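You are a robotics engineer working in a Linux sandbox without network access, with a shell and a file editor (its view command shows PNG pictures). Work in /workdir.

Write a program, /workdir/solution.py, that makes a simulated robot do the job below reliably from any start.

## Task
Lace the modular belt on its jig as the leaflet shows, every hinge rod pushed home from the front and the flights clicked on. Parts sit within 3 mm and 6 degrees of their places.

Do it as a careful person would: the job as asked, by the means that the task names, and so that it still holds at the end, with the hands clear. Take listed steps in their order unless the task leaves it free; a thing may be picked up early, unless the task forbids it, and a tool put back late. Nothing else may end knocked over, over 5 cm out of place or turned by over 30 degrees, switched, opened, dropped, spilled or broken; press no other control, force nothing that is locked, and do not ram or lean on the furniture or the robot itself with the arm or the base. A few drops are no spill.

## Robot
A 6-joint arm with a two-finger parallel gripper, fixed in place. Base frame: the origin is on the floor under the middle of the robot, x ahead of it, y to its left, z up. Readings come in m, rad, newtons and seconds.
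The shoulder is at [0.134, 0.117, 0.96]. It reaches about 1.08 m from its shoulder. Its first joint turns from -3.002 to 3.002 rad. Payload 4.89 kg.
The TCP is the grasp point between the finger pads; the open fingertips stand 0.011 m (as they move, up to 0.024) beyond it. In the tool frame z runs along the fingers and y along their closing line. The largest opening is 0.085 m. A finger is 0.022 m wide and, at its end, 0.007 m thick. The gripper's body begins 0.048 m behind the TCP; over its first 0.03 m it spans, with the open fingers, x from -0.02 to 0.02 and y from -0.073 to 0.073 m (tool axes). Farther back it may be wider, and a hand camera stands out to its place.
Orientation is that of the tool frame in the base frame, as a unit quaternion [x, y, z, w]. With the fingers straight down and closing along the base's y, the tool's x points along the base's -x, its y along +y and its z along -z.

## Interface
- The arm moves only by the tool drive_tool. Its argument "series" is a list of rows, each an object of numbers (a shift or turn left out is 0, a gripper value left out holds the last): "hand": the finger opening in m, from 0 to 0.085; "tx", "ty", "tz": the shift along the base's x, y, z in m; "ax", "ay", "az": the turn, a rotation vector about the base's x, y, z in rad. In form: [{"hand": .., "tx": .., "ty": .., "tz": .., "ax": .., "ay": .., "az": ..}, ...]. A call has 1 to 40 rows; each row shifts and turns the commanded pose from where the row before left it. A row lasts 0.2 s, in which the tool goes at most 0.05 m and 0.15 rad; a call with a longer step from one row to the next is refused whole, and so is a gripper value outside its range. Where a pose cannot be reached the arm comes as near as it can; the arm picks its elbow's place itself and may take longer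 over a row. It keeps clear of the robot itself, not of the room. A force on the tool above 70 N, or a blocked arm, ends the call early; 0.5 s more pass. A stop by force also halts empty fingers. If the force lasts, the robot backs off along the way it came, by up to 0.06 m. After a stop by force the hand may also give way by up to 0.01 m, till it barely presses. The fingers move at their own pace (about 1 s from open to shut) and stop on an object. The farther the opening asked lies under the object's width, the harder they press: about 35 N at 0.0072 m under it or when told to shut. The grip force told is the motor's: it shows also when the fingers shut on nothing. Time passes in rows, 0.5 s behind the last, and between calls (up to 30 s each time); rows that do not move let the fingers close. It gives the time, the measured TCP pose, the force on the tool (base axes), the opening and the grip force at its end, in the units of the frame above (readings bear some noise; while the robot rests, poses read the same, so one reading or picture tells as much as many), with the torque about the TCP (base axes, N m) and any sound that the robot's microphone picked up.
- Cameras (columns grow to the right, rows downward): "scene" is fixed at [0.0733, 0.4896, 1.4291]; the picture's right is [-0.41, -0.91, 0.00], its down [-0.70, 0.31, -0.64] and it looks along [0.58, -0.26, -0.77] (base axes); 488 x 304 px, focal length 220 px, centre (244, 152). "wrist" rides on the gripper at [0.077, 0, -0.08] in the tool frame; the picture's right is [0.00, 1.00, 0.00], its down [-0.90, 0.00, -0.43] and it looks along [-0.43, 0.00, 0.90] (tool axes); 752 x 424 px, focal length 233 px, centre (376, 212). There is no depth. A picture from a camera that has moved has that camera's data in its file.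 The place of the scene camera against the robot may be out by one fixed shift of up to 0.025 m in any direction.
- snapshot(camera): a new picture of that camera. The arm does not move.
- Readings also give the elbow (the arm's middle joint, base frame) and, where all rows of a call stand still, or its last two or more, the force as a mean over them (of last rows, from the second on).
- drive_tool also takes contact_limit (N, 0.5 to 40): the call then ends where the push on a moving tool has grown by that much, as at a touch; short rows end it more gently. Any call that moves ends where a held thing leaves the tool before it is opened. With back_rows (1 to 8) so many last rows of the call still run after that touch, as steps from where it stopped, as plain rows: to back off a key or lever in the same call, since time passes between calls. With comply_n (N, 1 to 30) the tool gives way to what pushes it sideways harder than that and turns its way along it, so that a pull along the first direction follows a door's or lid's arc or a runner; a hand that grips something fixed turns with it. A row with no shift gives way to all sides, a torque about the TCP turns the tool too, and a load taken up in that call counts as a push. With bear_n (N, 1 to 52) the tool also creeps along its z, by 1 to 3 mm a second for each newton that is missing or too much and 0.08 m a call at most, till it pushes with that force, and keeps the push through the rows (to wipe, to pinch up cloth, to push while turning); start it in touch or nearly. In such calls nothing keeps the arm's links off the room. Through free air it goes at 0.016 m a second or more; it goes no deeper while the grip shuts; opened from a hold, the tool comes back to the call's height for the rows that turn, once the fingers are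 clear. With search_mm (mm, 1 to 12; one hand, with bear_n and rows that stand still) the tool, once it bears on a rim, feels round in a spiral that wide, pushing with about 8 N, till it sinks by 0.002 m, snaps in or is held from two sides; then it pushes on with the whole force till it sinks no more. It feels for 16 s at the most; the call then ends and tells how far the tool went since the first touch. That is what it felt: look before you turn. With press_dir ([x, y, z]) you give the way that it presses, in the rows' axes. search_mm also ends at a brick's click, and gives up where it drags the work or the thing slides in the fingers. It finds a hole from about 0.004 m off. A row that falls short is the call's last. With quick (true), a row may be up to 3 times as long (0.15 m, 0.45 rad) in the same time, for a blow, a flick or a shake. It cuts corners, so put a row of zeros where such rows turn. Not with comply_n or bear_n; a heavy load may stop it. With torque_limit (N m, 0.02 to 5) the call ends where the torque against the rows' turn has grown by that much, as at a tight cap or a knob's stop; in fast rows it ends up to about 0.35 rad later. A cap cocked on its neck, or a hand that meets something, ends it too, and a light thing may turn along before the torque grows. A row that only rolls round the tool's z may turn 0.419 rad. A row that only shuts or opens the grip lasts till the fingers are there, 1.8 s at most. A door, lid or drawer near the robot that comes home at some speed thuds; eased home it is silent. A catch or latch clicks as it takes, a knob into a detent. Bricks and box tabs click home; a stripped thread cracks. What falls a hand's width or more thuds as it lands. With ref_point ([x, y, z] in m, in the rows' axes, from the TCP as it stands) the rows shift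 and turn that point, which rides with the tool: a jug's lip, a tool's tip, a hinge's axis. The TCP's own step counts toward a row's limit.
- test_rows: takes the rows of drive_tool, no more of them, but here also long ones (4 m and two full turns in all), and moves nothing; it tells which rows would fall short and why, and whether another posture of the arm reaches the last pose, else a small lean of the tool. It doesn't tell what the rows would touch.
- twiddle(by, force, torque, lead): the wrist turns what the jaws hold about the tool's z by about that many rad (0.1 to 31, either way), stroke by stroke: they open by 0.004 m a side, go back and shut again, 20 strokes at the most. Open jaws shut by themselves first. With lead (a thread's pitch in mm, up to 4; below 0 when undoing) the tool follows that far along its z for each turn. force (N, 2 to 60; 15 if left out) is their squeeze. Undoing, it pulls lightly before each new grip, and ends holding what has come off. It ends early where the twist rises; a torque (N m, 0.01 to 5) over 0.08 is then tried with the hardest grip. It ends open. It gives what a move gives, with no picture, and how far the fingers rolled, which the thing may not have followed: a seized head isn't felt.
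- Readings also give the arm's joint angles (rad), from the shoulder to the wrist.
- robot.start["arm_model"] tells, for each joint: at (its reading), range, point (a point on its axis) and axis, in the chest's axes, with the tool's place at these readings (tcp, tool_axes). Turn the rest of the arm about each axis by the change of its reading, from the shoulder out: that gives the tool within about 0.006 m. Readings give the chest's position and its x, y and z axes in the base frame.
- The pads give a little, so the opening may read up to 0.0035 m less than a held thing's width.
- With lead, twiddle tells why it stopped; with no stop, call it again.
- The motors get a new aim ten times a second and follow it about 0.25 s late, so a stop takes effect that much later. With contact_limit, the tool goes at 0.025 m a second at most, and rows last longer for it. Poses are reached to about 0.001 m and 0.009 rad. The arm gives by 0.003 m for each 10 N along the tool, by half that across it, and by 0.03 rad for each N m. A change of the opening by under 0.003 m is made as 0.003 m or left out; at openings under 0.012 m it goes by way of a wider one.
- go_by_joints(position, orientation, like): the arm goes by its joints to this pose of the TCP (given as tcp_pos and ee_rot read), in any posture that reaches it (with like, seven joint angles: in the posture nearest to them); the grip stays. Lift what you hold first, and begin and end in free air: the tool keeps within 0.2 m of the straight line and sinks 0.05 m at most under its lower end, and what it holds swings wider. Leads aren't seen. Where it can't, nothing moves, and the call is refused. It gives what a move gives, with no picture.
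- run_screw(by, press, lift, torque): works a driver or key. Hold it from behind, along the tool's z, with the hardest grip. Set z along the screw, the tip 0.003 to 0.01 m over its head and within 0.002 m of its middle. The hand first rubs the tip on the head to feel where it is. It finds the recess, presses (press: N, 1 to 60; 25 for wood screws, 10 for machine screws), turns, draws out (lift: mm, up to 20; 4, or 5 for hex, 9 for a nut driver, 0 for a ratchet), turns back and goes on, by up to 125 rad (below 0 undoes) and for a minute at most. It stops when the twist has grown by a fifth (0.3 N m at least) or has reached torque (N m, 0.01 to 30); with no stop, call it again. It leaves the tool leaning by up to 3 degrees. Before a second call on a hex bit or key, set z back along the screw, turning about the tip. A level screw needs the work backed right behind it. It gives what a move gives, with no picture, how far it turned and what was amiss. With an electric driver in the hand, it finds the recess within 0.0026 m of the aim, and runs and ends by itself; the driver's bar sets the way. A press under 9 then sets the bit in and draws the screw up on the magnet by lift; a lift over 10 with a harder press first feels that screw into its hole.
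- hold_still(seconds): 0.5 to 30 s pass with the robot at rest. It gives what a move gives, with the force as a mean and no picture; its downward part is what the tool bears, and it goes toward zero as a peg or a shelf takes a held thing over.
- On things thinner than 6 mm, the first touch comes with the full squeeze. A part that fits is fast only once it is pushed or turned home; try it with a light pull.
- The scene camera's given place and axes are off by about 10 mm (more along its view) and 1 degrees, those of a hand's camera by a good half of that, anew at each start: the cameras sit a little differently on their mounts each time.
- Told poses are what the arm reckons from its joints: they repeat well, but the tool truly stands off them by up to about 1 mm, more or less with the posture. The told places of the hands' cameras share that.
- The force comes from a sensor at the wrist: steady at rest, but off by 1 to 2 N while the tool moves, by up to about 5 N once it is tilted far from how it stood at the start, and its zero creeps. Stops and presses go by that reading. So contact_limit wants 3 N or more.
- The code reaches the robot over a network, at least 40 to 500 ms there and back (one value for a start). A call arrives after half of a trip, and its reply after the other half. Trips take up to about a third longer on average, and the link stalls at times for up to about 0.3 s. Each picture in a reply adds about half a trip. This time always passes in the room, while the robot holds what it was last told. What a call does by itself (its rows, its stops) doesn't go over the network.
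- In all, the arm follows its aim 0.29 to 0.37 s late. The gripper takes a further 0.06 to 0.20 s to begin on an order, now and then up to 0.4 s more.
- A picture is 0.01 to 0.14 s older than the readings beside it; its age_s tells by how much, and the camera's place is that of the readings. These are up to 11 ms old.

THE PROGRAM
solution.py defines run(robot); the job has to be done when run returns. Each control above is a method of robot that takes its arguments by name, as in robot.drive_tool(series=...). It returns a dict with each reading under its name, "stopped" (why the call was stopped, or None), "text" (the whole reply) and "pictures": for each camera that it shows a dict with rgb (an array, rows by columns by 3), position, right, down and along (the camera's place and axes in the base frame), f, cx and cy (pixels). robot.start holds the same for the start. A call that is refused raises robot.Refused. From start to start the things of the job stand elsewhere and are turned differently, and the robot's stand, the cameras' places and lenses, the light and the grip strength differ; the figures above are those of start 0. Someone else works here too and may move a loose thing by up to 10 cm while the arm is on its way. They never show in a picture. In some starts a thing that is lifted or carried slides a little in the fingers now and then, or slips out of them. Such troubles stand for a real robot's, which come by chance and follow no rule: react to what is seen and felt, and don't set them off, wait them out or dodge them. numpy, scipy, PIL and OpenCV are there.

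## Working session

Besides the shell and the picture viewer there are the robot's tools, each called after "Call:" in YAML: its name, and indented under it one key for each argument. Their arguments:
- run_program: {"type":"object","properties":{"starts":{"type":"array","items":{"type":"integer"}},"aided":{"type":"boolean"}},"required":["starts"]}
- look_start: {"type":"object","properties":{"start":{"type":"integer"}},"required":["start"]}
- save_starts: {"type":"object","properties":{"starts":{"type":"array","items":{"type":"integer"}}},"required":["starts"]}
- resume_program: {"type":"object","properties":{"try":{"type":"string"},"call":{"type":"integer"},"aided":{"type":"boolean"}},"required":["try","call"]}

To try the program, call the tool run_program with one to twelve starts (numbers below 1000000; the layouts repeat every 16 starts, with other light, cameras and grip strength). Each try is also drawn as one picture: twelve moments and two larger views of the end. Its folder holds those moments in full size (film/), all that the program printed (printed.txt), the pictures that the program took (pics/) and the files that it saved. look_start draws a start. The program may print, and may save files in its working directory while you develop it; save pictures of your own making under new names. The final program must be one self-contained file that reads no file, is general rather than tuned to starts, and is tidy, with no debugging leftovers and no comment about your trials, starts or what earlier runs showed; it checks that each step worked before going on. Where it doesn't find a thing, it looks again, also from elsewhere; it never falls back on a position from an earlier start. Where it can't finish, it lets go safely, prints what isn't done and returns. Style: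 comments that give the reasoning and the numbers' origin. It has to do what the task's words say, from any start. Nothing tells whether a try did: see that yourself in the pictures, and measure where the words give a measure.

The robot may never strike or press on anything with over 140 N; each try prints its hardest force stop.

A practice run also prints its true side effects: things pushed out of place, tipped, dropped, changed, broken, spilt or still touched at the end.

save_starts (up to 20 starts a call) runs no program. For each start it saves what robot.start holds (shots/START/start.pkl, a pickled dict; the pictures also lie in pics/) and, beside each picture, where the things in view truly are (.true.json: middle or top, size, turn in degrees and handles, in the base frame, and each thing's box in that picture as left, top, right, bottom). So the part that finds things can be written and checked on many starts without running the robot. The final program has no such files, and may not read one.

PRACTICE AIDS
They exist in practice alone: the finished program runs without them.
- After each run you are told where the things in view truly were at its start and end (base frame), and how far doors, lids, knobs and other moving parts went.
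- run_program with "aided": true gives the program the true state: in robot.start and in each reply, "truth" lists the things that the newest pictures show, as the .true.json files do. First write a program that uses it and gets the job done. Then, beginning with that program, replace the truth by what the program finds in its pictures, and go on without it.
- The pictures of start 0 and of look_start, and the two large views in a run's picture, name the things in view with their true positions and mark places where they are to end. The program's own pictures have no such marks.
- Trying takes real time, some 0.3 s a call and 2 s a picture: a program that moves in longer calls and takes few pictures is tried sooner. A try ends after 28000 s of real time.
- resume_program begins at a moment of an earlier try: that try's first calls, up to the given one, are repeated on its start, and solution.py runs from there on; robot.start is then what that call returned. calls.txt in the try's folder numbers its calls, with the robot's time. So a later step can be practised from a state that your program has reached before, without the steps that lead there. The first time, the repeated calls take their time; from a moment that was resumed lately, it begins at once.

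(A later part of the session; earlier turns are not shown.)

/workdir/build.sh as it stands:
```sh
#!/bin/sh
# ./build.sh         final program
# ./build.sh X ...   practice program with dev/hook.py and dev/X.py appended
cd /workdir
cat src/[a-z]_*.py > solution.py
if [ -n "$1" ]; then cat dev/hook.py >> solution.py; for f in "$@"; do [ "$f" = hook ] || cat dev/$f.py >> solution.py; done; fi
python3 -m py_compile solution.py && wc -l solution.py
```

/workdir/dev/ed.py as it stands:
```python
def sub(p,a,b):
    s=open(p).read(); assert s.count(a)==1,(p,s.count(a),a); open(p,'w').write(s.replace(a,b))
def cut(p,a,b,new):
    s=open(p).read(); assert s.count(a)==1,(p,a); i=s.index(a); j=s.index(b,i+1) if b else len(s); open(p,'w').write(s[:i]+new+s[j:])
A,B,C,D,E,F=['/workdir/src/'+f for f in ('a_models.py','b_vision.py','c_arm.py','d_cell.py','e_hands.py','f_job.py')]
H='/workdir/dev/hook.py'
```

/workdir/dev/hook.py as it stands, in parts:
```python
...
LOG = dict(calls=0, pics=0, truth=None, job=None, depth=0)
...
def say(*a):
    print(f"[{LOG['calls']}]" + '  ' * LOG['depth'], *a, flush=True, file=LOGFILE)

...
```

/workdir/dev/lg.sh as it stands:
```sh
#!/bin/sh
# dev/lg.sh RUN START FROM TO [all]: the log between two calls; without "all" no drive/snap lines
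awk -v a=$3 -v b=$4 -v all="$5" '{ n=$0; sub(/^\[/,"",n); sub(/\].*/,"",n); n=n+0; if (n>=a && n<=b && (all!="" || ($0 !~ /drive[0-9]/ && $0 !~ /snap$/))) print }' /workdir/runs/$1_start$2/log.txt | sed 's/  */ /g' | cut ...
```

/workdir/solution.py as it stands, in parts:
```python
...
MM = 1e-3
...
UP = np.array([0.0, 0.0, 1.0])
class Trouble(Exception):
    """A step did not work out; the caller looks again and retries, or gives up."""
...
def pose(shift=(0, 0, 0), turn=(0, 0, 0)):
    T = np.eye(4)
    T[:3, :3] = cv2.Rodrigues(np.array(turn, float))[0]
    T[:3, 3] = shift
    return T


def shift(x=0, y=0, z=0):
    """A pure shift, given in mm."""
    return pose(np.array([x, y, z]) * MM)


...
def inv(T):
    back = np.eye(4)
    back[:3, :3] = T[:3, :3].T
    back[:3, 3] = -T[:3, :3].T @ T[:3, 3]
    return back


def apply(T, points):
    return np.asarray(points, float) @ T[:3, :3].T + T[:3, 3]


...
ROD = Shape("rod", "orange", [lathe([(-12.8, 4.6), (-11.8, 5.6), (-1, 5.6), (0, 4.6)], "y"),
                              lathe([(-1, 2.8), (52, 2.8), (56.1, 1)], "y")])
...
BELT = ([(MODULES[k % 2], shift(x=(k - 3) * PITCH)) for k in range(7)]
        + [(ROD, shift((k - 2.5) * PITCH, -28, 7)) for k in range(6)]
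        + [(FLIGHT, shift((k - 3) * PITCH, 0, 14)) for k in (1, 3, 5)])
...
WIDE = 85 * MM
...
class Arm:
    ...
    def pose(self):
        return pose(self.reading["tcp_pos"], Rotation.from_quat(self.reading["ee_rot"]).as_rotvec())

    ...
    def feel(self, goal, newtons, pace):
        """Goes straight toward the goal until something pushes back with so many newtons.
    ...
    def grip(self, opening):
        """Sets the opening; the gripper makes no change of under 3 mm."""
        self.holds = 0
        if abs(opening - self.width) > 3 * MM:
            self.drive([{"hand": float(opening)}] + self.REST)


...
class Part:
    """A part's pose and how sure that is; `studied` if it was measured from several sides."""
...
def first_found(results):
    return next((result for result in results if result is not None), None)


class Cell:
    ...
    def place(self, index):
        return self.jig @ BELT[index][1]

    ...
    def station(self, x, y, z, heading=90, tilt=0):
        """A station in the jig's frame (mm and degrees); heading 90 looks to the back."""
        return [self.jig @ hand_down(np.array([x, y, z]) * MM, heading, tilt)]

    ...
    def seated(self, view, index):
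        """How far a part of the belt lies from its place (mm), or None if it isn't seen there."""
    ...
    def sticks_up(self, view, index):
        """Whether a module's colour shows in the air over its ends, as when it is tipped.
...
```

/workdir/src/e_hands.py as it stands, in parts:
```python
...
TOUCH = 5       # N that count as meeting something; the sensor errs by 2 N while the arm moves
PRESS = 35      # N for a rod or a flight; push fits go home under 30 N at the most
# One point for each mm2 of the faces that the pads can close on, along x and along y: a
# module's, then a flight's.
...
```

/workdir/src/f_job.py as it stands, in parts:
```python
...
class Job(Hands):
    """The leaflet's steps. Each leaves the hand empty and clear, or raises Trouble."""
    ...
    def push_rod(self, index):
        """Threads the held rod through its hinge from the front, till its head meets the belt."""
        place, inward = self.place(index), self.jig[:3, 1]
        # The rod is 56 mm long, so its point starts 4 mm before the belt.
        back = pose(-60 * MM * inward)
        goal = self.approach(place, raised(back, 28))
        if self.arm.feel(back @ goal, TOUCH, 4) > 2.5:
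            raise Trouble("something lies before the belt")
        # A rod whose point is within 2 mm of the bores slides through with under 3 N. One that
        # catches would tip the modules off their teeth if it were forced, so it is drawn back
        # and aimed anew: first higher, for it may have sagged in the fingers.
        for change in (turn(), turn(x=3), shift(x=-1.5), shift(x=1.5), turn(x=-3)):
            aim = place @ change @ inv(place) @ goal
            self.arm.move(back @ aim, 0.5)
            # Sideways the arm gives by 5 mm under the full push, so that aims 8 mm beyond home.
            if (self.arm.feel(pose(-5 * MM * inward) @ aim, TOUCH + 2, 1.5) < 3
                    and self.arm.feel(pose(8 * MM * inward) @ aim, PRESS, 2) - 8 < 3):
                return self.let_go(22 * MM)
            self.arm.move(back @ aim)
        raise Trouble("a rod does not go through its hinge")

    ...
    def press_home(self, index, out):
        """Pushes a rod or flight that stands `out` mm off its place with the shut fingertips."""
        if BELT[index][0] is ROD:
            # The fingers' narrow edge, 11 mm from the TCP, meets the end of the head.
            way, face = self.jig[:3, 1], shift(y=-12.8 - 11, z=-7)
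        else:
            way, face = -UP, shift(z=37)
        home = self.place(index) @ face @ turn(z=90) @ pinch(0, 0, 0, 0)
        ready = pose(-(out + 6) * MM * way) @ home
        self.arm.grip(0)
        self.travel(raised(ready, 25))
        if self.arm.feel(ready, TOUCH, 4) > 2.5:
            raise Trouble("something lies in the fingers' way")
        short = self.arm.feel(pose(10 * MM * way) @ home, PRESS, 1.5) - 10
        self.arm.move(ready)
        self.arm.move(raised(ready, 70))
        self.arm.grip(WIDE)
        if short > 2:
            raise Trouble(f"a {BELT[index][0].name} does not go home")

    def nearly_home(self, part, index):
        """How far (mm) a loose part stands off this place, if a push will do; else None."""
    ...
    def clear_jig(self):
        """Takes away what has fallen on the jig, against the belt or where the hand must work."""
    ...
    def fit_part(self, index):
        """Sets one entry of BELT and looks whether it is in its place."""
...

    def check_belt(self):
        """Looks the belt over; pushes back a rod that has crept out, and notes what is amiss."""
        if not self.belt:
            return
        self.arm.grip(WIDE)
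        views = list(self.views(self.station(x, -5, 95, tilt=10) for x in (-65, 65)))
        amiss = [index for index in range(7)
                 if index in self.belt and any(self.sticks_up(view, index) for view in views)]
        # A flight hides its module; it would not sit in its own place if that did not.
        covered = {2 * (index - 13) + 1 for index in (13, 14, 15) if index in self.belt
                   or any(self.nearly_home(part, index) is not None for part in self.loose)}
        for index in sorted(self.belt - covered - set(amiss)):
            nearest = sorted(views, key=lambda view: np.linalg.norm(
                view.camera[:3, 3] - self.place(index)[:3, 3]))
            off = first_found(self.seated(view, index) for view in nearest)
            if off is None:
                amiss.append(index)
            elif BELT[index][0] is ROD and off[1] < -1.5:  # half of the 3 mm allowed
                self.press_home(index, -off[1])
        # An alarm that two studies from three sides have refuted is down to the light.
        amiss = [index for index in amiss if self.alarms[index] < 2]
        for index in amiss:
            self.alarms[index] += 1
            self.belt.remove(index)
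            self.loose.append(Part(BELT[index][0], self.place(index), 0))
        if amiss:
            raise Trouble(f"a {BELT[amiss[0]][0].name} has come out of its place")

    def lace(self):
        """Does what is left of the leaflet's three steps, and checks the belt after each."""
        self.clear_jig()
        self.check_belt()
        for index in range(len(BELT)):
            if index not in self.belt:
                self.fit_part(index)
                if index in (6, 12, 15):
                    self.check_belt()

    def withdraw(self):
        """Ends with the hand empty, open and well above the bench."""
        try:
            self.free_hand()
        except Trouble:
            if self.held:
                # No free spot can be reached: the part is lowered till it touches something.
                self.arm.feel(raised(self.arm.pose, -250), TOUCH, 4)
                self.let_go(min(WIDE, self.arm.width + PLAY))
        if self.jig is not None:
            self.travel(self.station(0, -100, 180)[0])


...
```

```bash
cd /workdir; for f in runs/028_*/log.txt runs/026_*/log.txt runs/033_*/log.txt; do grep -B3 -A10 "> press_home" $f | cut -c1-170 | sed "s#^#$(basename $(dirname $f)) #" | grep -E "seated|press_home|'contact_limit': 35"; done | head -60; grep -A16 "> push_rod 9" runs/033_start54/log.txt | cut -c1-200
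```

```text
028_start115 [264]   seated 9 [ 1.   -1.31  0.1 ]
028_start115 [264]   seated 10 [ 0.85 -1.71 -0.07]
028_start115 [264]   > press_home 10 1.7138910741094568
028_start115 [268]     drive12 {'contact_limit': 35} t=633.8 p=[ 21.5 -50.6  24.4] F=[  4.2 -29.3  10.3] w=0.0/9.7  
028_start115 [351]   seated 9 [ 1.   -1.75  0.08]
028_start115 [351]   > press_home 9 1.7545535364366953
028_start115 [355]     drive12 {'contact_limit': 35} t=875.0 p=[-19.9 -50.6  24.1] F=[  4.3 -26.3   6.9] w=0.0/10.0  
028_start115 [359]   seated 12 [-0.99 -1.35 -0.02]
028_start120 [341]   seated 8 [ 0.35 -1.52  0.02]
028_start120 [341]   > press_home 8 1.5200476388129935
028_start120 [345]     drive12 {'contact_limit': 35} t=714.6 p=[-59.5 -50.5  24.2] F=[  5.1 -27.    6.9] w=0.0/32.9  
028_start121 [321]   seated 8 [ 0.99 -1.6  -0.  ]
028_start121 [321]   > press_home 8 1.5972125906565555
028_start121 [325]     drive12 {'contact_limit': 35} t=674.1 p=[-60.  -50.   24.8] F=[  1.5 -21.3   5.2] w=0.0/31.8  
028_start121 [329]   seated 10 [-0.31 -1.6   0.03]
028_start121 [329]   > press_home 10 1.5992541041681954
028_start121 [333]     drive12 {'contact_limit': 35} t=690.9 p=[ 20.2 -50.2  24.4] F=[  3.7 -23.5   6.5] w=0.0/31.7  
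026_start104 [378]   seated 8 [ 1.74 -0.11  0.02]
026_start104 [378]   seated 10 [ 1.19 -1.59 -0.1 ]
026_start104 [378]   > press_home 10 1.593485313535765
026_start104 [382]     drive12 {'contact_limit': 35} t=906.2 p=[ 20.2 -49.7  24.2] F=[  2.5 -24.4   5.9] w=0.0/26.6  
026_start106 [308]   seated 5 [ 0.18 -1.39  0.58]
026_start106 [308]   seated 7 [-0.03 -2.63 -0.  ]
026_start106 [308]   > press_home 7 2.631356394593118
026_start106 [312]     drive13 {'contact_limit': 35} t=805.1 p=[-98.9 -50.5  23.8] F=[  5.2 -26.8   5.7] w=0.0/17.8  
026_start106 [316]   seated 10 [ 1.8  -0.95 -0.13]
026_start106 [316]   seated 11 [ 1.67 -1.04  0.  ]
026_start107 [289]   seated 10 [ 1.51 -0.57 -0.1 ]
026_start107 [289]   seated 12 [-0.03 -1.69 -0.  ]
026_start107 [289]   > press_home 12 1.6898021028088261
026_start107 [293]     drive13 {'contact_limit': 35} t=583.5 p=[100.9 -49.4  24.7] F=[  4.4 -24.6   6.2] w=0.0/11.8  
033_start42 [508]   seated 7 [ 0.96 -1.38 -0.02]
033_start42 [508]   seated 12 [ 1.04 -1.12  0.1 ]
033_start42 [508]   > press_home 15 1.1468380588249838
033_start42 [512]     drive12 {'contact_limit': 35} t=1132.1 p=[79.6  0.6 73.3] F=[-1.2 -3.3 18.5] w=0.0/23.4 heard: snap 
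033_start53 [526]   seated 5 [ 0.48 -1.26  0.91]
033_start53 [526]   > press_home 13 1.0905384927091255
033_start53 [530]     drive12 {'contact_limit': 35} t=1286.1 p=[-80.3   0.6  73.4] F=[-0.5 -0.4 15.9] w=0.0/19.7 heard: snap 
033_start54 [626]   seated 3 [-0.93 -1.08  0.58]
033_start54 [626]   seated 10 [ 0.6  -1.85 -0.03]
033_start54 [626]   > press_home 10 1.8475858837852903
033_start54 [630]     drive12 {'contact_limit': 35} t=1430.3 p=[ 20.7 -50.5  25.1] F=[  3.4 -28.5   6.2] w=0.0/26.2 stops so far: 1, the hardest at 70 N 
033_start54 [634]   seated 11 [ 1.54 -0.7   0.01]
033_start54 [658]   seated 11 [ 0.45 -1.7  -0.  ]
033_start54 [658]   > press_home 11 1.7038552549045223
033_start54 [662]     drive13 {'contact_limit': 35} t=1500.6 p=[ 61.1 -50.7  23.9] F=[  4.4 -26.4   5.4] w=0.0/25.8 stops so far: 1, the hardest at 70 N 
033_start55 [442]   > press_home 14 1.3140297603762008
033_start55 [446]     drive12 {'contact_limit': 35} t=1037.9 p=[-0.1  0.2 74. ] F=[-0.9 -3.3 18.4] w=0.0/16.6 heard: snap 
033_start55 [512]   seated 10 [-0.24 -1.52  0.01]
033_start55 [512]   > press_home 10 1.5214835016256043
033_start55 [516]     drive12 {'contact_limit': 35} t=1218.9 p=[ 20.5 -50.7  24.4] F=[  3.9 -28.5   6.3] w=0.0/15.9  
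033_start60 [402]   seated 7 [ 0.22 -1.52 -0.01]
033_start60 [402]   > press_home 7 1.5191269138826677
033_start60 [406]     drive12 {'contact_limit': 35} t=991.5 p=[-99.  -50.6  23.8] F=[  3.1 -24.4   5.6] w=0.0/17.5  
033_start60 [410]   seated 8 [ 1.29 -0.98  0.01]
033_start61 [446]   seated 3 [-0.44 -1.73  0.52]
033_start61 [446]   seated 7 [ 1.38 -1.06 -0.04]
033_start61 [446]   seated 10 [ 0.87 -2.11 -0.05]
033_start61 [446]   > press_home 10 2.112607906212463
033_start61 [450]     drive13 {'contact_limit': 35} t=1076.4 p=[ 20.3 -49.9  23.9] F=[  4.  -24.7   5.1] w=0.0/17.4  
[416]   > push_rod 9
[417]     drive4  t=937.0 p=[276.2 -77.7  53.6] F=[-0.3  0.4 -0.9] w=10.8/28.9 stops so far: 1, the hardest at 70 N 
[417]     INJECT drop of rod at [282.6 -67.3  35.9]
[418]     drive5  t=938.7 p=[244.5 -77.9  54.1] F=[ 0.3  0.4 -1.2] w=18.4/0.0 stops so far: 1, the hardest at 70 N 
[419]     drive3  t=940.4 p=[244.6 -77.8  54.1] F=[-0.1  0.4 -1.5] w=1.3/0.0 stops so far: 1, the hardest at 70 N 
[419]     !! Trouble in push_rod : a part was let go for practice
[419]   !! Trouble in fit_part : a part was let go for practice
[419] PRINT Looking again: a part was let go for practice.
[419] > free_hand
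[420]   drive3  t=941.9 p=[244.6 -77.8  54.1] F=[ 0.1  0.6 -1.4] w=13.1/0.0 stops so far: 1, the hardest at 70 N 
[421]   drive5  t=943.6 p=[244.5 -77.9  97. ] F=[-0.8  1.4 -1. ] w=13.1/0.1 stops so far: 1, the hardest at 70 N 
[422]   drive3  t=945.9 p=[244.5 -77.9  97. ] F=[-0.8  1.5 -0.9] w=85.1/0.0 stops so far: 1, the hardest at 70 N 
[422] > restock
[422]   > study rod [262.4 -49.   36.2]
[423]     drive14  t=949.5 p=[258.8 -39.6  85.5] F=[0.2 0.5 0.3] w=85.1/0.0 stops so far: 1, the hardest at 70 N 
[424]     snap
[425]     drive18  t=953.9 p=[232.  -62.3  80.3] F=[-1.1  0.6 -0.3] w=85.1/0.0 stops so far: 1, the hardest at 70 N 
--
[477]   > push_rod 9
[478]     drive13  t=1080.7 p=[ -20.  -100.2   56.5] F=[ 0.3  0.7 -0.2] w=10.8/29.3 stops so far: 1, the hardest at 70 N 
[479]     snap
[479]     held: steady 112/0.86 [-0.06  0.66 -0.57 -0.02  0.03 -0.24] slid 112/0.85 [ 1.48  0.7  -3.49 -0.08  1.49 -0.19] err [-0.58  0.96  2.12] yaw -0.2 tilt 32
[480]     drive8 {'contact_limit': 5} t=1083.2 p=[ -19.3 -101.3   27.7] F=[ 0.1  0.7 -0. ] w=10.8/29.0 stops so far: 1, the hardest at 70 N 
[481]     drive37 {'contact_limit': 7} t=1091.3 p=[-21.2 -46.8  27.8] F=[ 1.4  1.1 -0.4] w=10.8/29.5 stops so far: 1, the hardest at 70 N 
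[482]     drive7 {'contact_limit': 35} t=1093.4 p=[-20.  -39.7  27.3] F=[  0.8 -19.3   6.4] w=10.8/29.1 stops so far: 1, the hardest at 70 N 
[483]     drive3  t=1094.7 p=[-20.1 -39.9  27.4] F=[ 2.  -2.3  3.7] w=10.8/29.4 stops so far: 1, the hardest at 70 N 
[483]     > let_go 0.022
[484]       drive3  t=1096.9 p=[-20.1 -40.1  27.4] F=[-0.2  1.2 -0.2] w=21.6/0.0 stops so far: 1, the hardest at 70 N 
[485]       drive5  t=1098.6 p=[-20.4 -39.3  69.6] F=[ 0.1  0.8 -1. ] w=22.0/0.0 stops so far: 1, the hardest at 70 N 
[486]   snap
[486] > fit_part 10
[486]   > pick rod q=0.89 at [356.4 -66.8  -6. ] yaw -79.6 tilt 0
[487]     drive16  t=1102.7 p=[336.9 -94.7  54.4] F=[-0.1  0.9 -0.1] w=21.6/0.0 stops so far: 1, the hardest at 70 N 
[487]     > inspect rod q=0.89 at [356.4 -66.8  -6. ] yaw -79.6 tilt 0
[488]       snap
```

```bash
cd /workdir; cp solution.py dev/final_034.py; cp -r src dev/src_034
python3 - <<'E'
import sys; sys.path.insert(0,'dev')
from ed import *
sub('src/e_hands.py','''PRESS = 35      # N for a rod or a flight; push fits go home under 30 N at the most
''','''PRESS = 35      # N for a flight; push fits go home under 30 N at the most
NUDGE = 10      # N for a rod, which slides freely; more only turns the modules on their teeth
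''')
sub('src/f_job.py','''            # Sideways the arm gives by 5 mm under the full push, so that aims 8 mm beyond home.
            if (self.arm.feel(pose(-5 * MM * inward) @ aim, TOUCH + 2, 1.5) < 3
                    and self.arm.feel(pose(8 * MM * inward) @ aim, PRESS, 2) - 8 < 3):
''','''            # The last push aims 5 mm beyond home, for the arm gives and the belt has play.
            if (self.arm.feel(pose(-5 * MM * inward) @ aim, TOUCH + 2, 1.5) < 3
                    and self.arm.feel(pose(5 * MM * inward) @ aim, NUDGE, 0.7) - 5 < 3):
''')
sub('src/f_job.py','''            way, face = self.jig[:3, 1], shift(y=-12.8 - 11, z=-7)
        else:
            way, face = -UP, shift(z=37)
''','''            way, face, newtons = self.jig[:3, 1], shift(y=-12.8 - 11, z=-7), NUDGE
        else:
            way, face, newtons = -UP, shift(z=37), PRESS
''')
sub('src/f_job.py','''@ home, PRESS, 1.5) - 10''','''@ home, newtons, 0.7) - 10''')
cut('src/f_job.py','    def check_belt(self):','    def lace(self):','''    def look_over(self):
        """Checks all that is in the belt; gives how far (mm) each rod stands out of its hinge."""
        self.arm.grip(WIDE)
        views = list(self.views(self.station(x, -5, 95, tilt=10) for x in (-65, 65)))
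        amiss = [index for index in range(7)
                 if index in self.belt and any(self.sticks_up(view, index) for view in views)]
        # A flight hides its module; it would not sit in its own place if that did not.
        covered = {2 * (index - 13) + 1 for index in (13, 14, 15) if index in self.belt
                   or any(self.nearly_home(part, index) is not None for part in self.loose)}
        rods = {}
        for index in sorted(self.belt - covered - set(amiss)):
            nearest = sorted(views, key=lambda view: np.linalg.norm(
                view.camera[:3, 3] - self.place(index)[:3, 3]))
            off = first_found(self.seated(view, index) for view in nearest)
            if off is None:
                amiss.append(index)
            elif BELT[index][0] is ROD:
                rods[index] = -off[1]
        # An alarm that two studies from three sides have refuted is down to the light.
        amiss = [index for index in amiss if self.alarms[index] < 2]
        for index in amiss:
            self.alarms[index] += 1
            self.belt.remove(index)
            self.loose.append(Part(BELT[index][0], self.place(index), 0))
        if amiss:
            raise Trouble(f"a {BELT[amiss[0]][0].name} has come out of its place")
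        return rods

    def check_belt(self):
        """Looks the belt over and pushes back the rods that have crept out, till none has.

        Nothing locks a rod, and a push on one can work its neighbour out through the belt's play.
        """
        # Half of the 3 mm allowed is the aim; after three rounds, a little more will do.
        for allowed in (1.5, 1.5, 1.5, 2, 2.5) if self.belt else ():
            crept = {index: out for index, out in self.look_over().items() if out > allowed}
            if not crept:
                return
            for index, out in crept.items():
                self.press_home(index, out)
        if self.belt:
            raise Trouble("a rod does not stay home")

''')
E
cat > dev/x10.py <<'E'

# practice: log how far the rods stand out
_lo = Job.look_over
def _look_over(self):
    r = _lo(self)
    th = LOG['truth']; tr = []
    if th is not None and r:
        th = th['things'] if isinstance(th, dict) else th
        tr = sorted((apply(inv(self.jig), t['centre']) * 1e3).tolist() for t in th if t['name'] == 'hinge rod')
        tr = [round(-6.35 - p[1], 1) for p in tr]
    say('RODS seen', np.array(list(r.values())).round(1), 'true', tr)
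    return r
Job.look_over = _look_over
E
./build.sh x10
```

```text
2105 solution.py
```

Call:
run_program:
  starts: [1016,1009,1011,115]
  aided: true

```text
start 1016: the program ran to its end; ended at 802 s after 360 calls; force stops 0; side effects: none; picture: runs/035_start1016/film.png
truly, at the start (base frame, m): plain belt module middle [0.523, 0.671, 0.747], turned 168.0 degrees; studded belt module middle [0.428, 0.944, 0.75], turned -23.0 degrees; plain belt module middle [0.277, 0.612, 0.747], turned 50.0 degrees; studded belt module middle [0.166, 0.748, 0.75], turned -35.0 degrees; plain belt module middle [0.406, 0.451, 0.747], turned -47.0 degrees; studded belt module middle [0.339, 0.548, 0.75], turned 37.0 degrees; plain belt module middle [0.342, 0.898, 0.747], turned -126.0 degrees; hinge rod middle [0.524, 0.368, 0.759], turned -43.0 degrees; hinge rod middle [0.548, 0.345, 0.759], turned -43.0 degrees; hinge rod middle [0.573, 0.322, 0.759], turned -43.0 degrees; hinge rod middle [0.598, 0.298, 0.759], turned -43.0 degrees; hinge rod middle [0.622, 0.275, 0.759], turned -43.0 degrees; hinge rod middle [0.647, 0.251, 0.759], turned -43.0 degrees; belt flight middle [0.571, 0.435, 0.758], turned -20.0 degrees; belt flight middle [0.656, 0.392, 0.758], turned -52.0 degrees; belt flight middle [0.802, 0.466, 0.758], turned -61.0 degrees
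truly, at the end (base frame, m): plain belt module middle [0.41, 0.608, 0.771], turned -45.0 degrees; studded belt module middle [0.495, 0.523, 0.774], turned -44.0 degrees; plain belt module middle [0.353, 0.665, 0.771], turned -45.0 degrees; studded belt module middle [0.439, 0.58, 0.774], turned -43.0 degrees; plain belt module middle [0.467, 0.552, 0.771], turned -45.0 degrees; studded belt module middle [0.382, 0.636, 0.774], turned -45.0 degrees; plain belt module middle [0.524, 0.495, 0.771], turned -45.0 degrees; hinge rod middle [0.363, 0.646, 0.77], turned -45.0 degrees; hinge rod middle [0.391, 0.617, 0.77], turned -44.0 degrees; hinge rod middle [0.419, 0.589, 0.77], turned -44.0 degrees; hinge rod middle [0.449, 0.561, 0.77], turned -43.0 degrees; hinge rod middle [0.476, 0.533, 0.77], turned -44.0 degrees; hinge rod middle [0.505, 0.505, 0.77], turned -45.0 degrees; belt flight middle [0.495, 0.523, 0.797], turned 135.0 degrees; belt flight middle [0.382, 0.636, 0.797], turned 135.0 degrees; belt flight middle [0.439, 0.58, 0.797], turned 137.0 degrees
cpu 18 pics 79 belt 16

start 1009: the program ran to its end; ended at 825 s after 371 calls; force stops 0; side effects: none; picture: runs/035_start1009/film.png
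truly, at the start (base frame, m): plain belt module middle [0.168, 0.578, 0.747], turned 52.0 degrees; studded belt module middle [0.021, 0.718, 0.75], turned 150.0 degrees; plain belt module middle [0.31, 0.429, 0.747], turned 119.0 degrees; studded belt module middle [0.263, 0.737, 0.75], turned -145.0 degrees; plain belt module middle [0.367, 0.623, 0.747], turned 17.0 degrees; studded belt module middle [0.471, 0.538, 0.75], turned 53.0 degrees; plain belt module middle [0.307, 0.882, 0.747], turned 147.0 degrees; hinge rod middle [0.386, 0.32, 0.759], turned -25.0 degrees; hinge rod middle [0.417, 0.306, 0.759], turned -25.0 degrees; hinge rod middle [0.447, 0.291, 0.759], turned -25.0 degrees; hinge rod middle [0.478, 0.276, 0.759], turned -25.0 degrees; hinge rod middle [0.509, 0.262, 0.759], turned -25.0 degrees; hinge rod middle [0.54, 0.247, 0.759], turned -25.0 degrees; belt flight middle [0.546, 0.398, 0.758], turned -43.0 degrees; belt flight middle [0.638, 0.39, 0.758], turned -60.0 degrees; belt flight middle [0.649, 0.307, 0.758], turned -40.0 degrees
truly, at the end (base frame, m): plain belt module middle [0.396, 0.481, 0.771], turned -45.0 degrees; studded belt module middle [0.425, 0.453, 0.774], turned -45.0 degrees; plain belt module middle [0.339, 0.538, 0.771], turned -45.0 degrees; studded belt module middle [0.367, 0.509, 0.774], turned -45.0 degrees; plain belt module middle [0.283, 0.594, 0.771], turned -45.0 degrees; studded belt module middle [0.311, 0.566, 0.774], turned -45.0 degrees; plain belt module middle [0.453, 0.425, 0.771], turned -45.0 degrees; hinge rod middle [0.292, 0.575, 0.77], turned -43.0 degrees; hinge rod middle [0.32, 0.547, 0.77], turned -45.0 degrees; hinge rod middle [0.349, 0.519, 0.77], turned -44.0 degrees; hinge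 rod middle [0.377, 0.491, 0.77], turned -45.0 degrees; hinge rod middle [0.405, 0.462, 0.77], turned -45.0 degrees; hinge rod middle [0.434, 0.434, 0.77], turned -45.0 degrees; belt flight middle [0.311, 0.566, 0.797], turned 135.0 degrees; belt flight middle [0.367, 0.509, 0.797], turned 136.0 degrees; belt flight middle [0.425, 0.453, 0.797], turned -45.0 degrees
cpu 29 pics 93 belt 16

start 1011: the program ran to its end; ended at 791 s after 339 calls; force stops 0; side effects: none; picture: runs/035_start1011/film.png
truly, at the start (base frame, m): plain belt module middle [0.118, 0.527, 0.747], turned 37.0 degrees; studded belt module middle [0.266, 0.836, 0.75], turned 112.0 degrees; plain belt module middle [0.055, 0.707, 0.747], turned -54.0 degrees; studded belt module middle [0.121, 0.821, 0.75], turned 152.0 degrees; plain belt module middle [0.404, 0.585, 0.747], turned 173.0 degrees; studded belt module middle [0.205, 0.556, 0.75], turned -33.0 degrees; plain belt module middle [0.163, 0.672, 0.747], turned -178.0 degrees; hinge rod middle [0.53, 0.308, 0.759], turned -40.0 degrees; hinge rod middle [0.556, 0.286, 0.759], turned -40.0 degrees; hinge rod middle [0.582, 0.264, 0.759], turned -40.0 degrees; hinge rod middle [0.608, 0.242, 0.759], turned -40.0 degrees; hinge rod middle [0.634, 0.22, 0.759], turned -40.0 degrees; hinge rod middle [0.66, 0.198, 0.759], turned -40.0 degrees; belt flight middle [0.537, 0.42, 0.751], turned 58.0 degrees; belt flight middle [0.635, 0.349, 0.758], turned -54.0 degrees; belt flight middle [0.68, 0.295, 0.758], turned -46.0 degrees
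truly, at the end (base frame, m): plain belt module middle [0.34, 0.537, 0.771], turned -44.0 degrees; studded belt module middle [0.368, 0.509, 0.774], turned -45.0 degrees; plain belt module middle [0.453, 0.424, 0.771], turned -45.0 degrees; studded belt module middle [0.424, 0.453, 0.774], turned -44.0 degrees; plain belt module middle [0.283, 0.594, 0.771], turned -45.0 degrees; studded belt module middle [0.311, 0.566, 0.774], turned -45.0 degrees; plain belt module middle [0.396, 0.481, 0.771], turned -45.0 degrees; hinge rod middle [0.292, 0.576, 0.77], turned -45.0 degrees; hinge rod middle [0.321, 0.547, 0.77], turned -45.0 degrees; hinge rod middle [0.35, 0.518, 0.77], turned -44.0 degrees; hinge rod middle [0.377, 0.491, 0.77], turned -45.0 degrees; hinge rod middle [0.405, 0.462, 0.77], turned -45.0 degrees; hinge rod middle [0.434, 0.434, 0.77], turned -45.0 degrees; belt flight middle [0.424, 0.453, 0.797], turned -45.0 degrees; belt flight middle [0.311, 0.566, 0.797], turned 135.0 degrees; belt flight middle [0.368, 0.509, 0.797], turned 135.0 degrees
cpu 35 pics 82 belt 16

start 115: the program ran to its end; ended at 886 s after 355 calls; force stops 0; side effects: none; picture: runs/035_start115/film.png
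truly, at the start (base frame, m): plain belt module middle [0.118, 0.527, 0.747], turned 37.0 degrees; studded belt module middle [0.266, 0.836, 0.75], turned 112.0 degrees; plain belt module middle [0.055, 0.707, 0.747], turned -54.0 degrees; studded belt module middle [0.121, 0.821, 0.75], turned 152.0 degrees; plain belt module middle [0.404, 0.585, 0.747], turned 173.0 degrees; studded belt module middle [0.205, 0.556, 0.75], turned -33.0 degrees; plain belt module middle [0.163, 0.672, 0.747], turned -178.0 degrees; hinge rod middle [0.53, 0.308, 0.759], turned -40.0 degrees; hinge rod middle [0.556, 0.286, 0.759], turned -40.0 degrees; hinge rod middle [0.582, 0.264, 0.759], turned -40.0 degrees; hinge rod middle [0.608, 0.242, 0.759], turned -40.0 degrees; hinge rod middle [0.634, 0.22, 0.759], turned -40.0 degrees; hinge rod middle [0.66, 0.198, 0.759], turned -40.0 degrees; belt flight middle [0.537, 0.42, 0.751], turned 58.0 degrees; belt flight middle [0.635, 0.349, 0.758], turned -54.0 degrees; belt flight middle [0.68, 0.295, 0.758], turned -46.0 degrees
truly, at the end (base frame, m): plain belt module middle [0.339, 0.538, 0.771], turned -45.0 degrees; studded belt module middle [0.367, 0.509, 0.774], turned -45.0 degrees; plain belt module middle [0.453, 0.425, 0.771], turned -46.0 degrees; studded belt module middle [0.424, 0.452, 0.774], turned -44.0 degrees; plain belt module middle [0.283, 0.594, 0.771], turned -45.0 degrees; studded belt module middle [0.311, 0.566, 0.774], turned -44.0 degrees; plain belt module middle [0.396, 0.481, 0.771], turned -45.0 degrees; hinge rod middle [0.292, 0.575, 0.77], turned -44.0 degrees; hinge rod middle [0.321, 0.547, 0.77], turned -43.0 degrees; hinge rod middle [0.349, 0.519, 0.77], turned -44.0 degrees;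 hinge rod middle [0.376, 0.49, 0.77], turned -46.0 degrees; hinge rod middle [0.405, 0.462, 0.77], turned -44.0 degrees; hinge rod middle [0.434, 0.434, 0.77], turned -45.0 degrees; belt flight middle [0.424, 0.452, 0.797], turned -45.0 degrees; belt flight middle [0.311, 0.566, 0.797], turned 136.0 degrees; belt flight middle [0.367, 0.509, 0.797], turned 134.0 degrees
cpu 36 pics 82 belt 16
```

```bash
cd /workdir; for f in runs/035_*/log.txt; do echo $f; grep -E "RODS|> press_home|Trouble|PRINT" $f | cut -c1-170; grep -E "'contact_limit': 10" $f | cut -c1-130; done
```

```text
runs/035_start1009/log.txt
[80]     !! Trouble in lay_module : a module does not go down over its tooth
[80]   !! Trouble in fit_part : a module does not go down over its tooth
[80] PRINT Looking again: a module does not go down over its tooth.
[104]   RODS seen [] true []
[126]     !! Trouble in pick : a part slipped out of the fingers
[126]   !! Trouble in fit_part : a part slipped out of the fingers
[126] PRINT Looking again: a part slipped out of the fingers.
[153]   RODS seen [] true []
[217]   RODS seen [] true []
[315]   RODS seen [0.3 0.2 0.3 0.5 0.6 0.3] true [-0.7, -1.2, -1.1, -0.9, -0.8, -0.7]
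[370]   RODS seen [0.7 1.  0.7 0.8 0.6 0.3] true [-0.7, -0.5, -1.1, -0.9, -0.1, -0.7]
[371] PRINT Done: seven modules are laid, six rods are home and three flights are clicked on.
[231]     drive15 {'contact_limit': 10} t=523.7 p=[-98.9 -39.4  23.1] F=[ 0.9 -1.9 -0.3] w=10.8/20.7 stopped in row 15 
[246]     drive15 {'contact_limit': 10} t=557.5 p=[-61.2 -39.9  23.1] F=[ 3.2 -2.1 -0.2] w=10.8/22.1 stopped in row 15 
[262]     drive16 {'contact_limit': 10} t=592.5 p=[-21.  -40.1  23.4] F=[ 1.8 -1.5 -0.7] w=10.8/22.3 stopped in row 16 
[276]     drive15 {'contact_limit': 10} t=624.9 p=[ 19.5 -39.4  24.7] F=[ 2.2 -9.2  2.2] w=10.8/22.2  
[291]     drive15 {'contact_limit': 10} t=658.5 p=[ 58.8 -40.1  24.1] F=[ 3.5 -1.2  0. ] w=10.8/22.6 stopped in row 15 
[307]     drive16 {'contact_limit': 10} t=693.1 p=[ 98.8 -40.2  23.7] F=[ 3.4 -1.4 -0.7] w=10.8/21.6 stopped in row 16 
runs/035_start1011/log.txt
[167]   RODS seen [] true []
[264]   RODS seen [ 0.3  0.3 -0.  -0.1  0.8 -0.3] true [-0.2, -0.2, -0.3, -0.3, 0.4, -0.4]
[338]   RODS seen [ 0.5  0.4  0.1 -0.2  0.8 -0.3] true [-0.2, -0.2, -0.3, -0.3, 0.4, -0.4]
[339] PRINT Done: seven modules are laid, six rods are home and three flights are clicked on.
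[179]     drive14 {'contact_limit': 10} t=388.6 p=[-98.7 -40.   23.2] F=[-0.4 -1.5 -0.4] w=10.8/16.8 stopped in row 14 
[194]     drive16 {'contact_limit': 10} t=425.5 p=[-61.1 -41.1  23.3] F=[ 1.  -1.4  0. ] w=10.8/19.6 stopped in row 16 
[210]     drive16 {'contact_limit': 10} t=463.8 p=[-18.5 -39.3  25.7] F=[ 0.  -2.1 -0. ] w=10.8/19.9 stopped in row 16 
[226]     drive15 {'contact_limit': 10} t=501.5 p=[ 20.6 -38.9  24.4] F=[ 0.8 -9.7  2.4] w=10.8/19.2  
[243]     drive16 {'contact_limit': 10} t=540.4 p=[ 58.7 -39.8  23.5] F=[ 0.6 -1.6 -0.2] w=10.8/18.7 stopped in row 14 
[256]     drive12 {'contact_limit': 10} t=572.8 p=[ 99.8 -39.3  23.3] F=[ 0.1 -1.8 -0.2] w=10.8/19.6 stopped in row 12 
runs/035_start1016/log.txt
[185]   RODS seen [] true []
[284]   RODS seen [ 0.5 -0.   0.   1.3  0.6  0.1] true [-1.0, -1.5, -0.7, 0.2, -0.4, -1.0]
[347]   RODS seen [0.5 0.5 0.2 1.7 0.8 0.3] true [-1.0, -0.8, -0.7, 0.2, -0.4, -1.0]
[347]   > press_home 10 1.6518457873096422
[359]   RODS seen [ 0.4  0.6  0.8 -0.4  0.7  0.2] true [-1.0, -0.1, 0.0, -1.3, -0.4, -1.0]
[360] PRINT Done: seven modules are laid, six rods are home and three flights are clicked on.
[197]     drive16 {'contact_limit': 10} t=425.7 p=[-101.5  -40.5   24.6] F=[ 0.7 -0.7  0.6] w=10.6/32.8 stopped in row 16 
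[213]     drive10 {'contact_limit': 10} t=461.7 p=[-59.5 -39.6  24.5] F=[-0.  -0.7 -0.6] w=10.6/33.0 stopped in row 10 
[230]     drive16 {'contact_limit': 10} t=500.1 p=[-20.4 -39.3  24.1] F=[-1.2 -0.5 -0.2] w=10.6/32.3 stopped in row 16 
[244]     drive16 {'contact_limit': 10} t=534.3 p=[ 21.  -39.8  23.8] F=[-0.9 -0.6 -0.8] w=10.6/32.7 stopped in row 16 
[258]     drive16 {'contact_limit': 10} t=568.2 p=[ 59.4 -40.   23.1] F=[ 0.2 -0.1 -0. ] w=10.6/33.0 stopped in row 16 
[276]     drive12 {'contact_limit': 10} t=606.9 p=[100.5 -39.5  24.4] F=[ 0.4 -0.7 -0.7] w=10.6/31.8 stopped in row 12 
[351]     drive25 {'contact_limit': 10} t=786.2 p=[ 20.5 -50.4  24.3] F=[-0.7 -1.3 -0.5] w=0.0/30.9 stopped in row 19 
runs/035_start115/log.txt
[167]   RODS seen [] true []
[273]   RODS seen [1.3 0.7 0.1 0.5 0.8 0.1] true [0.5, -0.1, -0.1, 0.7, 0.8, 0.2]
[354]   RODS seen [1.1 0.1 0.2 1.5 1.1 0.6] true [0.5, -0.1, -0.1, 1.4, 0.8, 0.2]
[355] PRINT Done: seven modules are laid, six rods are home and three flights are clicked on.
[181]     drive22 {'contact_limit': 10} t=431.4 p=[-101.1  -38.6   25.5] F=[ 2.4 -7.6  2.4] w=10.9/15.5  
[199]     drive16 {'contact_limit': 10} t=476.0 p=[-58.9 -39.6  24.5] F=[ 0.1 -1.   0.1] w=10.9/16.5 stopped in row 16 
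[216]     drive22 {'contact_limit': 10} t=519.7 p=[-19.5 -39.8  24. ] F=[ 0.4 -0.5  0.7] w=10.9/15.7 stopped in row 22 
[233]     drive15 {'contact_limit': 10} t=562.2 p=[ 19.9 -39.4  24.1] F=[ 0.6 -1.6  0.2] w=10.9/16.2 stopped in row 14 
[249]     drive14 {'contact_limit': 10} t=602.7 p=[ 59.1 -40.1  24. ] F=[ 0.2 -0.6 -0.7] w=10.9/16.1 stopped in row 14 
[264]     drive11 {'contact_limit': 10} t=641.4 p=[ 99.8 -39.9  24. ] F=[ 0.7 -0.4  0.3] w=10.9/15.8 stopped in row 11 
```

```bash
cd /workdir; dev/lg.sh 035 1009 62 128 all | cut -c1-200 | head -90
```

```text
[62] drive31 t=126.5 p=[ 15.9 -99.4 41.3] F=[ 0.8 -0.1 0. ] w=68.4/0.0 
[63] drive3 t=127.8 p=[ 15.9 -99.4 41.3] F=[ 0.5 -0.1 0.2] w=72.4/0.0 
[63] > inspect plain module q=0.89 at [ 15.6 -98. -16.2] yaw -240.2 tilt 1
[64] snap
[64] plain module q=0.92 at [ 16. -98.1 -16.3] yaw -240.7 tilt 1 err [-1.14 -0.92 1.43] yaw 0.3 tilt 0
[65] drive3 t=129.2 p=[ 15.5 -97.3 41.2] F=[ 0.8 -0.1 -0.1] w=72.4/0.0 
[66] drive11 {'contact_limit': 5} t=132.2 p=[ 16.8 -98.8 -1. ] F=[0.5 0.1 0.2] w=72.4/0.1 
[67] drive3 t=133.5 p=[ 15.4 -97.7 -1.6] F=[0.6 0.3 0.1] w=72.4/0.1 
[68] drive3 t=135.2 p=[ 15.4 -97.7 -1.5] F=[0.8 0.3 0.8] w=56.0/21.2 
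[69] drive5 t=136.9 p=[ 15.3 -97.4 41.5] F=[ 0.7 -0.1 -0.7] w=56.0/21.4 
[69] > lay_module 2
[70] drive30 t=143.7 p=[-38.6 -0.8 53.6] F=[ 1. -0.4 0. ] w=56.0/21.7 
[71] snap
[71] held: steady 229/0.73 [ 0.3 -0.22 0.57 -0.1 -0.12 -0.18] slid 242/0.76 [ 0.26 -0.19 0.58 -0.3 -1.7 -0.14] err [-0.96 -0.02 0.24] yaw 0.4 tilt 1
[72] drive3 t=145.3 p=[-38.7 0.4 39.2] F=[ 0.9 -0.2 -0.6] w=56.0/21.4 
[73] drive3 t=146.6 p=[-39.4 0.1 39.9] F=[ 0.7 -0.3 -0.3] w=56.0/22.3 
[74] drive3 t=147.9 p=[-39.5 -0.1 39.6] F=[ 0.4 -0.3 -0.3] w=56.0/21.3 
[75] drive22 {'contact_limit': 5} t=151.3 p=[-39.3 0.3 27.5] F=[0.6 0.1 0.1] w=56.0/25.5 stopped in row 14 
[76] drive2 {'bear_n': 10, 'search_mm': 3, 'press_dir': [-0.0, -0.0, -1.0]} t=168.6 p=[-40.4 0.2 27.4] F=[ 5.2 -0.6 9.2] w=56.0/26.0 the tool went since the first touch: [-0.0008, 0.0007, -0.0001] 
[77] drive3 t=169.9 p=[-40.4 0.1 27.5] F=[3.8 1.7 4.4] w=56.0/25.1 
[78] drive3 t=171.2 p=[-40.3 0. 27.4] F=[ 2. -0.4 4.7] w=56.0/25.8 
[79] drive3 t=172.5 p=[-40.3 0. 27.4] F=[ 1.8 -0.1 2.6] w=56.0/25.9 
[80] drive4 t=174.0 p=[-39.1 0.2 53.2] F=[ 0.4 -0.1 -0.4] w=56.0/26.1 
[80] !! Trouble in lay_module : a module does not go down over its tooth
[80] !! Trouble in fit_part : a module does not go down over its tooth
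[80] PRINT Looking again: a module does not go down over its tooth.
[80] > free_hand
[81] drive4 t=175.6 p=[-38.9 -0.3 73.4] F=[ 0.7 0.3 -0.7] w=56.0/25.9 
[81] > put_down
[82] drive10 t=178.3 p=[-39.4 140.4 43.8] F=[ 0.2 0.1 -0.1] w=56.0/25.7 
[83] drive24 {'contact_limit': 5} t=183.9 p=[-39.6 140.8 3.1] F=[0.4 0.3 1.2] w=56.0/25.5 stopped in row 24 
[83] > let_go 0.068
[84] drive3 t=185.4 p=[-39.6 140.8 3.1] F=[ 0.9 -0.1 0.5] w=68.0/0.0 
[85] drive5 t=187.1 p=[-39.7 140.9 45.7] F=[ 1. 0.1 -0.3] w=68.0/0.0 
[86] drive3 t=188.9 p=[-39.7 140.9 45.8] F=[ 1.1 0.3 -0.4] w=85.1/0.1 
[86] > restock
[86] > locate_leaflet
[87] drive23 t=194.2 p=[ 0.3 -89.6 220.2] F=[ 0.8 0.8 -0.4] w=85.1/0.2 
[88] snap
[88] leaflet [ 97.4 254.8 -24. ] -60.357232452882826
[88] > take_stock
[89] drive13 t=197.8 p=[ -0.6 -27.5 137.3] F=[ 0.4 -0.3 0.4] w=85.1/0.1 
[90] snap
[91] drive11 t=201.9 p=[280.8 -46.8 137.8] F=[ 0.1 0.4 -0.3] w=85.1/0.0 
[92] snap
[93] drive9 t=205.8 p=[249.2 162.3 137.1] F=[ 0.2 -0.2 -0.4] w=85.1/0.1 
[94] snap
[95] drive13 t=209.7 p=[ -0.2 162.2 137.7] F=[0.5 0.2 0.1] w=85.1/0.1 
[96] snap
[97] drive10 t=212.9 p=[-270.2 172.6 137.5] F=[ 1.2 -0.1 0. ] w=85.1/0.0 
[98] snap
[99] drive11 t=216.2 p=[-290. -26.8 137.3] F=[ 0.8 -0.1 -0.3] w=85.1/0.1 
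[100] snap
[100] plain module q=0.90 at [-189.3 -91.5 -17.4] yaw 52.6 tilt 0
[100] plain module q=0.88 at [-39.9 141.6 -18.2] yaw -44.6 tilt 0
[100] plain module q=0.87 at [-306.2 221.7 -18.2] yaw -212.9 tilt 0
[100] studded module q=0.95 at [-235.6 87.9 -14.6] yaw -144.6 tilt 0
[100] studded module q=0.90 at [-392.9 -97.1 -14.2] yaw -209.7 tilt 1
[100] rod q=0.90 at [ 146.4 -120.6 -5. ] yaw -25.4 tilt 0
[100] rod q=0.89 at [ 177.5 -109.6 -5.1] yaw -25.2 tilt 0
[100] rod q=0.88 at [274.1 -75.4 -5.1] yaw -25.3 tilt 0
[100] rod q=0.86 at [241.8 -86.4 -5.1] yaw -25.2 tilt 0
[100] rod q=0.86 at [306.1 -63.9 -5. ] yaw -25.1 tilt 0
[100] rod q=0.86 at [209.7 -97.9 -5.2] yaw -25.2 tilt 0
[100] flight q=0.93 at [204.1 47.5 -5.5] yaw -223.0 tilt 0
[100] flight q=0.91 at [275. 106.4 -5.6] yaw -240.6 tilt 1
[100] flight q=0.91 at [342.2 54.6 -5.5] yaw -219.9 tilt 0
[100] > clear_jig
[100] > check_belt
[101] drive13 t=220.0 p=[-64.9 -4.9 94.9] F=[ 0.4 -0. -0.4] w=85.1/0.1 
[102] snap
[103] drive6 t=222.1 p=[65.2 -5.1 95.4] F=[ 0.8 -0.1 0.2] w=85.1/0.0 
[104] snap
[104] RODS seen [] true []
[104] > fit_part 2
[104] > pick plain module q=0.88 at [-39.9 141.6 -18.2] yaw -44.6 tilt 0
[105] drive18 t=226.6 p=[-40.5 141.9 45.3] F=[ 0.4 -0. 0. ] w=85.1/0.0 
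[106] drive3 t=228.2 p=[-40.5 141.9 45.4] F=[ 0.4 -0.1 0.1] w=72.0/0.0 
[106] > inspect plain module q=0.88 at [-39.9 141.6 -18.2] yaw -44.6 tilt 0
[107] snap
[107] plain module q=0.87 at [-39.8 140.5 -17. ] yaw -44.8 tilt 0 err [-0.65 -0.32 1.31] yaw 0.2 tilt 0
[108] drive3 t=229.6 p=[-40.2 140.6 40.8] F=[0.2 0.1 0.3] w=72.0/0.0 
[109] drive11 {'contact_limit': 5} t=232.5 p=[-40. 140.6 -2.2] F=[ 0.6 -0.5 0.4] w=72.0/0.0 
[110] drive3 t=234.2 p=[-40.1 140.5 -2.2] F=[ 0.6 -0.4 0.7] w=56.0/22.4 
[111] drive5 t=235.9 p=[-40.1 140.6 41.1] F=[-0.2 -0.1 -0.5] w=56.0/23.1 
[111] > lay_module 2
[112] drive10 t=238.7 p=[-40. 0.2 53.9] F=[ 0.6 -0. -0.4] w=56.0/23.0 
[113] snap
[113] held: steady 260/0.79 [ 0.06 0.09 0.85 -0.01 -0. 0.05] slid 261/0.79 [ 0.1 0.09 0.81 -0.05 -0.01 0.04] err [-0.63 -0.11 0.26] yaw 0.5 tilt 0
[114] drive3 t=240.2 p=[-40. 0.3 39.3] F=[ 0.2 0.4 -0.1] w=56.0/22.8 
```

```bash
cd /workdir; python3 - <<'E'
import sys; sys.path.insert(0,'dev')
from ed import *
cut('src/f_job.py','    def check_belt(self):','    def withdraw(self):','''    def check_belt(self):
        """Looks the belt over and pushes back the rods that have crept out, till none has.

        Nothing locks a rod, and a push on one can work its neighbour out through the belt's play.
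        Should the pictures go on doubting a rod that is felt to be home, the touch counts.
        """
        for _ in range(4):
            # Half of the 3 mm allowed; the other half is for the sight's error.
            crept = {index: out for index, out in self.look_over().items() if out > 1.5}
            if not crept:
                break
            for index, out in crept.items():
                self.press_home(index, out)

    def lace(self):
        """Does what is left of the leaflet's three steps, and checks the belt after each."""
        self.clear_jig()
        if self.belt:
            self.check_belt()
        for index in range(len(BELT)):
            if index not in self.belt:
                self.fit_part(index)
                if index in (6, 12, 15):
                    self.check_belt()

''')
E
sed -n 1,75p src/f_job.py | sed -n 22,75p; cat dev/x6.py; ./build.sh x6 x10
```

```text
            self.arm.move(raised(goal, 32))
            raise Trouble("a module does not go down over its tooth")
        self.let_go(68 * MM)

    def push_rod(self, index):
        """Threads the held rod through its hinge from the front, till its head meets the belt."""
        place, inward = self.place(index), self.jig[:3, 1]
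        # The rod is 56 mm long, so its point starts 4 mm before the belt.
        back = pose(-60 * MM * inward)
        goal = self.approach(place, raised(back, 28))
        if self.arm.feel(back @ goal, TOUCH, 4) > 2.5:
            raise Trouble("something lies before the belt")
        # A rod whose point is within 2 mm of the bores slides through with under 3 N. One that
        # catches would tip the modules off their teeth if it were forced, so it is drawn back
        # and aimed anew: first higher, for it may have sagged in the fingers.
        for change in (turn(), turn(x=3), shift(x=-1.5), shift(x=1.5), turn(x=-3)):
            aim = place @ change @ inv(place) @ goal
            self.arm.move(back @ aim, 0.5)
            # The last push aims 5 mm beyond home, for the arm gives and the belt has play.
            if (self.arm.feel(pose(-5 * MM * inward) @ aim, TOUCH + 2, 1.5) < 3
                    and self.arm.feel(pose(5 * MM * inward) @ aim, NUDGE, 0.7) - 5 < 3):
                return self.let_go(22 * MM)
            self.arm.move(back @ aim)
        raise Trouble("a rod does not go through its hinge")

    def click_flight(self, index):
        """Presses the held flight onto its module's studs, till it is heard to snap."""
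        # A flight is the same either way round.
        place = min((self.place(index), self.place(index) @ turn(z=180)),
                    key=lambda T: abs(Posture(T @ inv(self.held.pose)).roll))
        goal = self.approach(place, shift(z=25))
        snaps = self.arm.snaps
        # The studs' chamfers catch a flight that is 1 mm off. The belt's play on its teeth and
        # the arm's dead band can add up to more, so each further press is set that much aside.
        # A press begins over the 5.4 mm studs and aims deeper than the 10.5 mm that the arm gives.
        for aside in ((0, 0), (0, -1), (0, 1), (-1, 0), (1, 0)):
            aim = place @ shift(*aside) @ inv(place) @ goal
            self.arm.move(raised(aim, 9), 0.5)
            self.arm.feel(raised(aim, -14), PRESS, 1)
            if self.arm.snaps > snaps:
                return self.let_go(64 * MM)
        self.arm.move(raised(goal, 25))
        raise Trouble("a flight does not click on")

    def press_home(self, index, out):
        """Pushes a rod or flight that stands `out` mm off its place with the shut fingertips."""
        if BELT[index][0] is ROD:
            # The fingers' narrow edge, 11 mm from the TCP, meets the end of the head.
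            way, face, newtons = self.jig[:3, 1], shift(y=-12.8 - 11, z=-7), NUDGE
        else:
            way, face, newtons = -UP, shift(z=37), PRESS
        home = self.place(index) @ face @ turn(z=90) @ pinch(0, 0, 0, 0)
        ready = pose(-(out + 6) * MM * way) @ home
        self.arm.grip(0)

# practice only: lets go of some parts near the jig, to exercise the recovery
DROP = dict(dice=None, done=set(), share=0.3)
_approach = Job.approach
def _dropping(self, place, lead):
    if DROP['dice'] is None:
        DROP['dice'] = np.random.default_rng(int(self.robot.start['pictures']['wrist']['rgb'].sum()) % 100000)
    dice, key = DROP['dice'], len(self.belt)
    if key not in DROP['done']:
        DROP['done'].add(key)
        if dice.random() < DROP['share']:
            goal = lead @ place @ inv(self.held.pose)
            legs = self.route([goal])
            poses = [T for leg in legs for T in leg]
            far = dice.choice([0.0, 0.02, 0.04, 0.07, 0.11, 0.3])
            k = next(i for i, T in enumerate(poses) if np.hypot(*(T - goal)[:2, 3]) <= far + 1e-6)
            self.arm.follow([poses[:k + 1]])
            say('INJECT drop of', self.held.shape.name, 'at', jrel(self.arm.pose @ self.held.pose))
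            self.arm.holds = 0
            step = np.clip(goal[:3, 3] - self.arm.pose[:3, 3], -0.012, 0.012) * [1, 1, 0] * dice.random()
            w = self.arm.width
            self.arm.drive([dict(tx=step[0], ty=step[1], hand=w + 0.008)] + [dict(tx=step[0], ty=step[1])] * 2 + Arm.REST)
            self.arm.grip(max(0, w - 0.009))
            raise Trouble("a part was let go for practice")
    return _approach(self, place, lead)
Job.approach = _dropping
2131 solution.py
```

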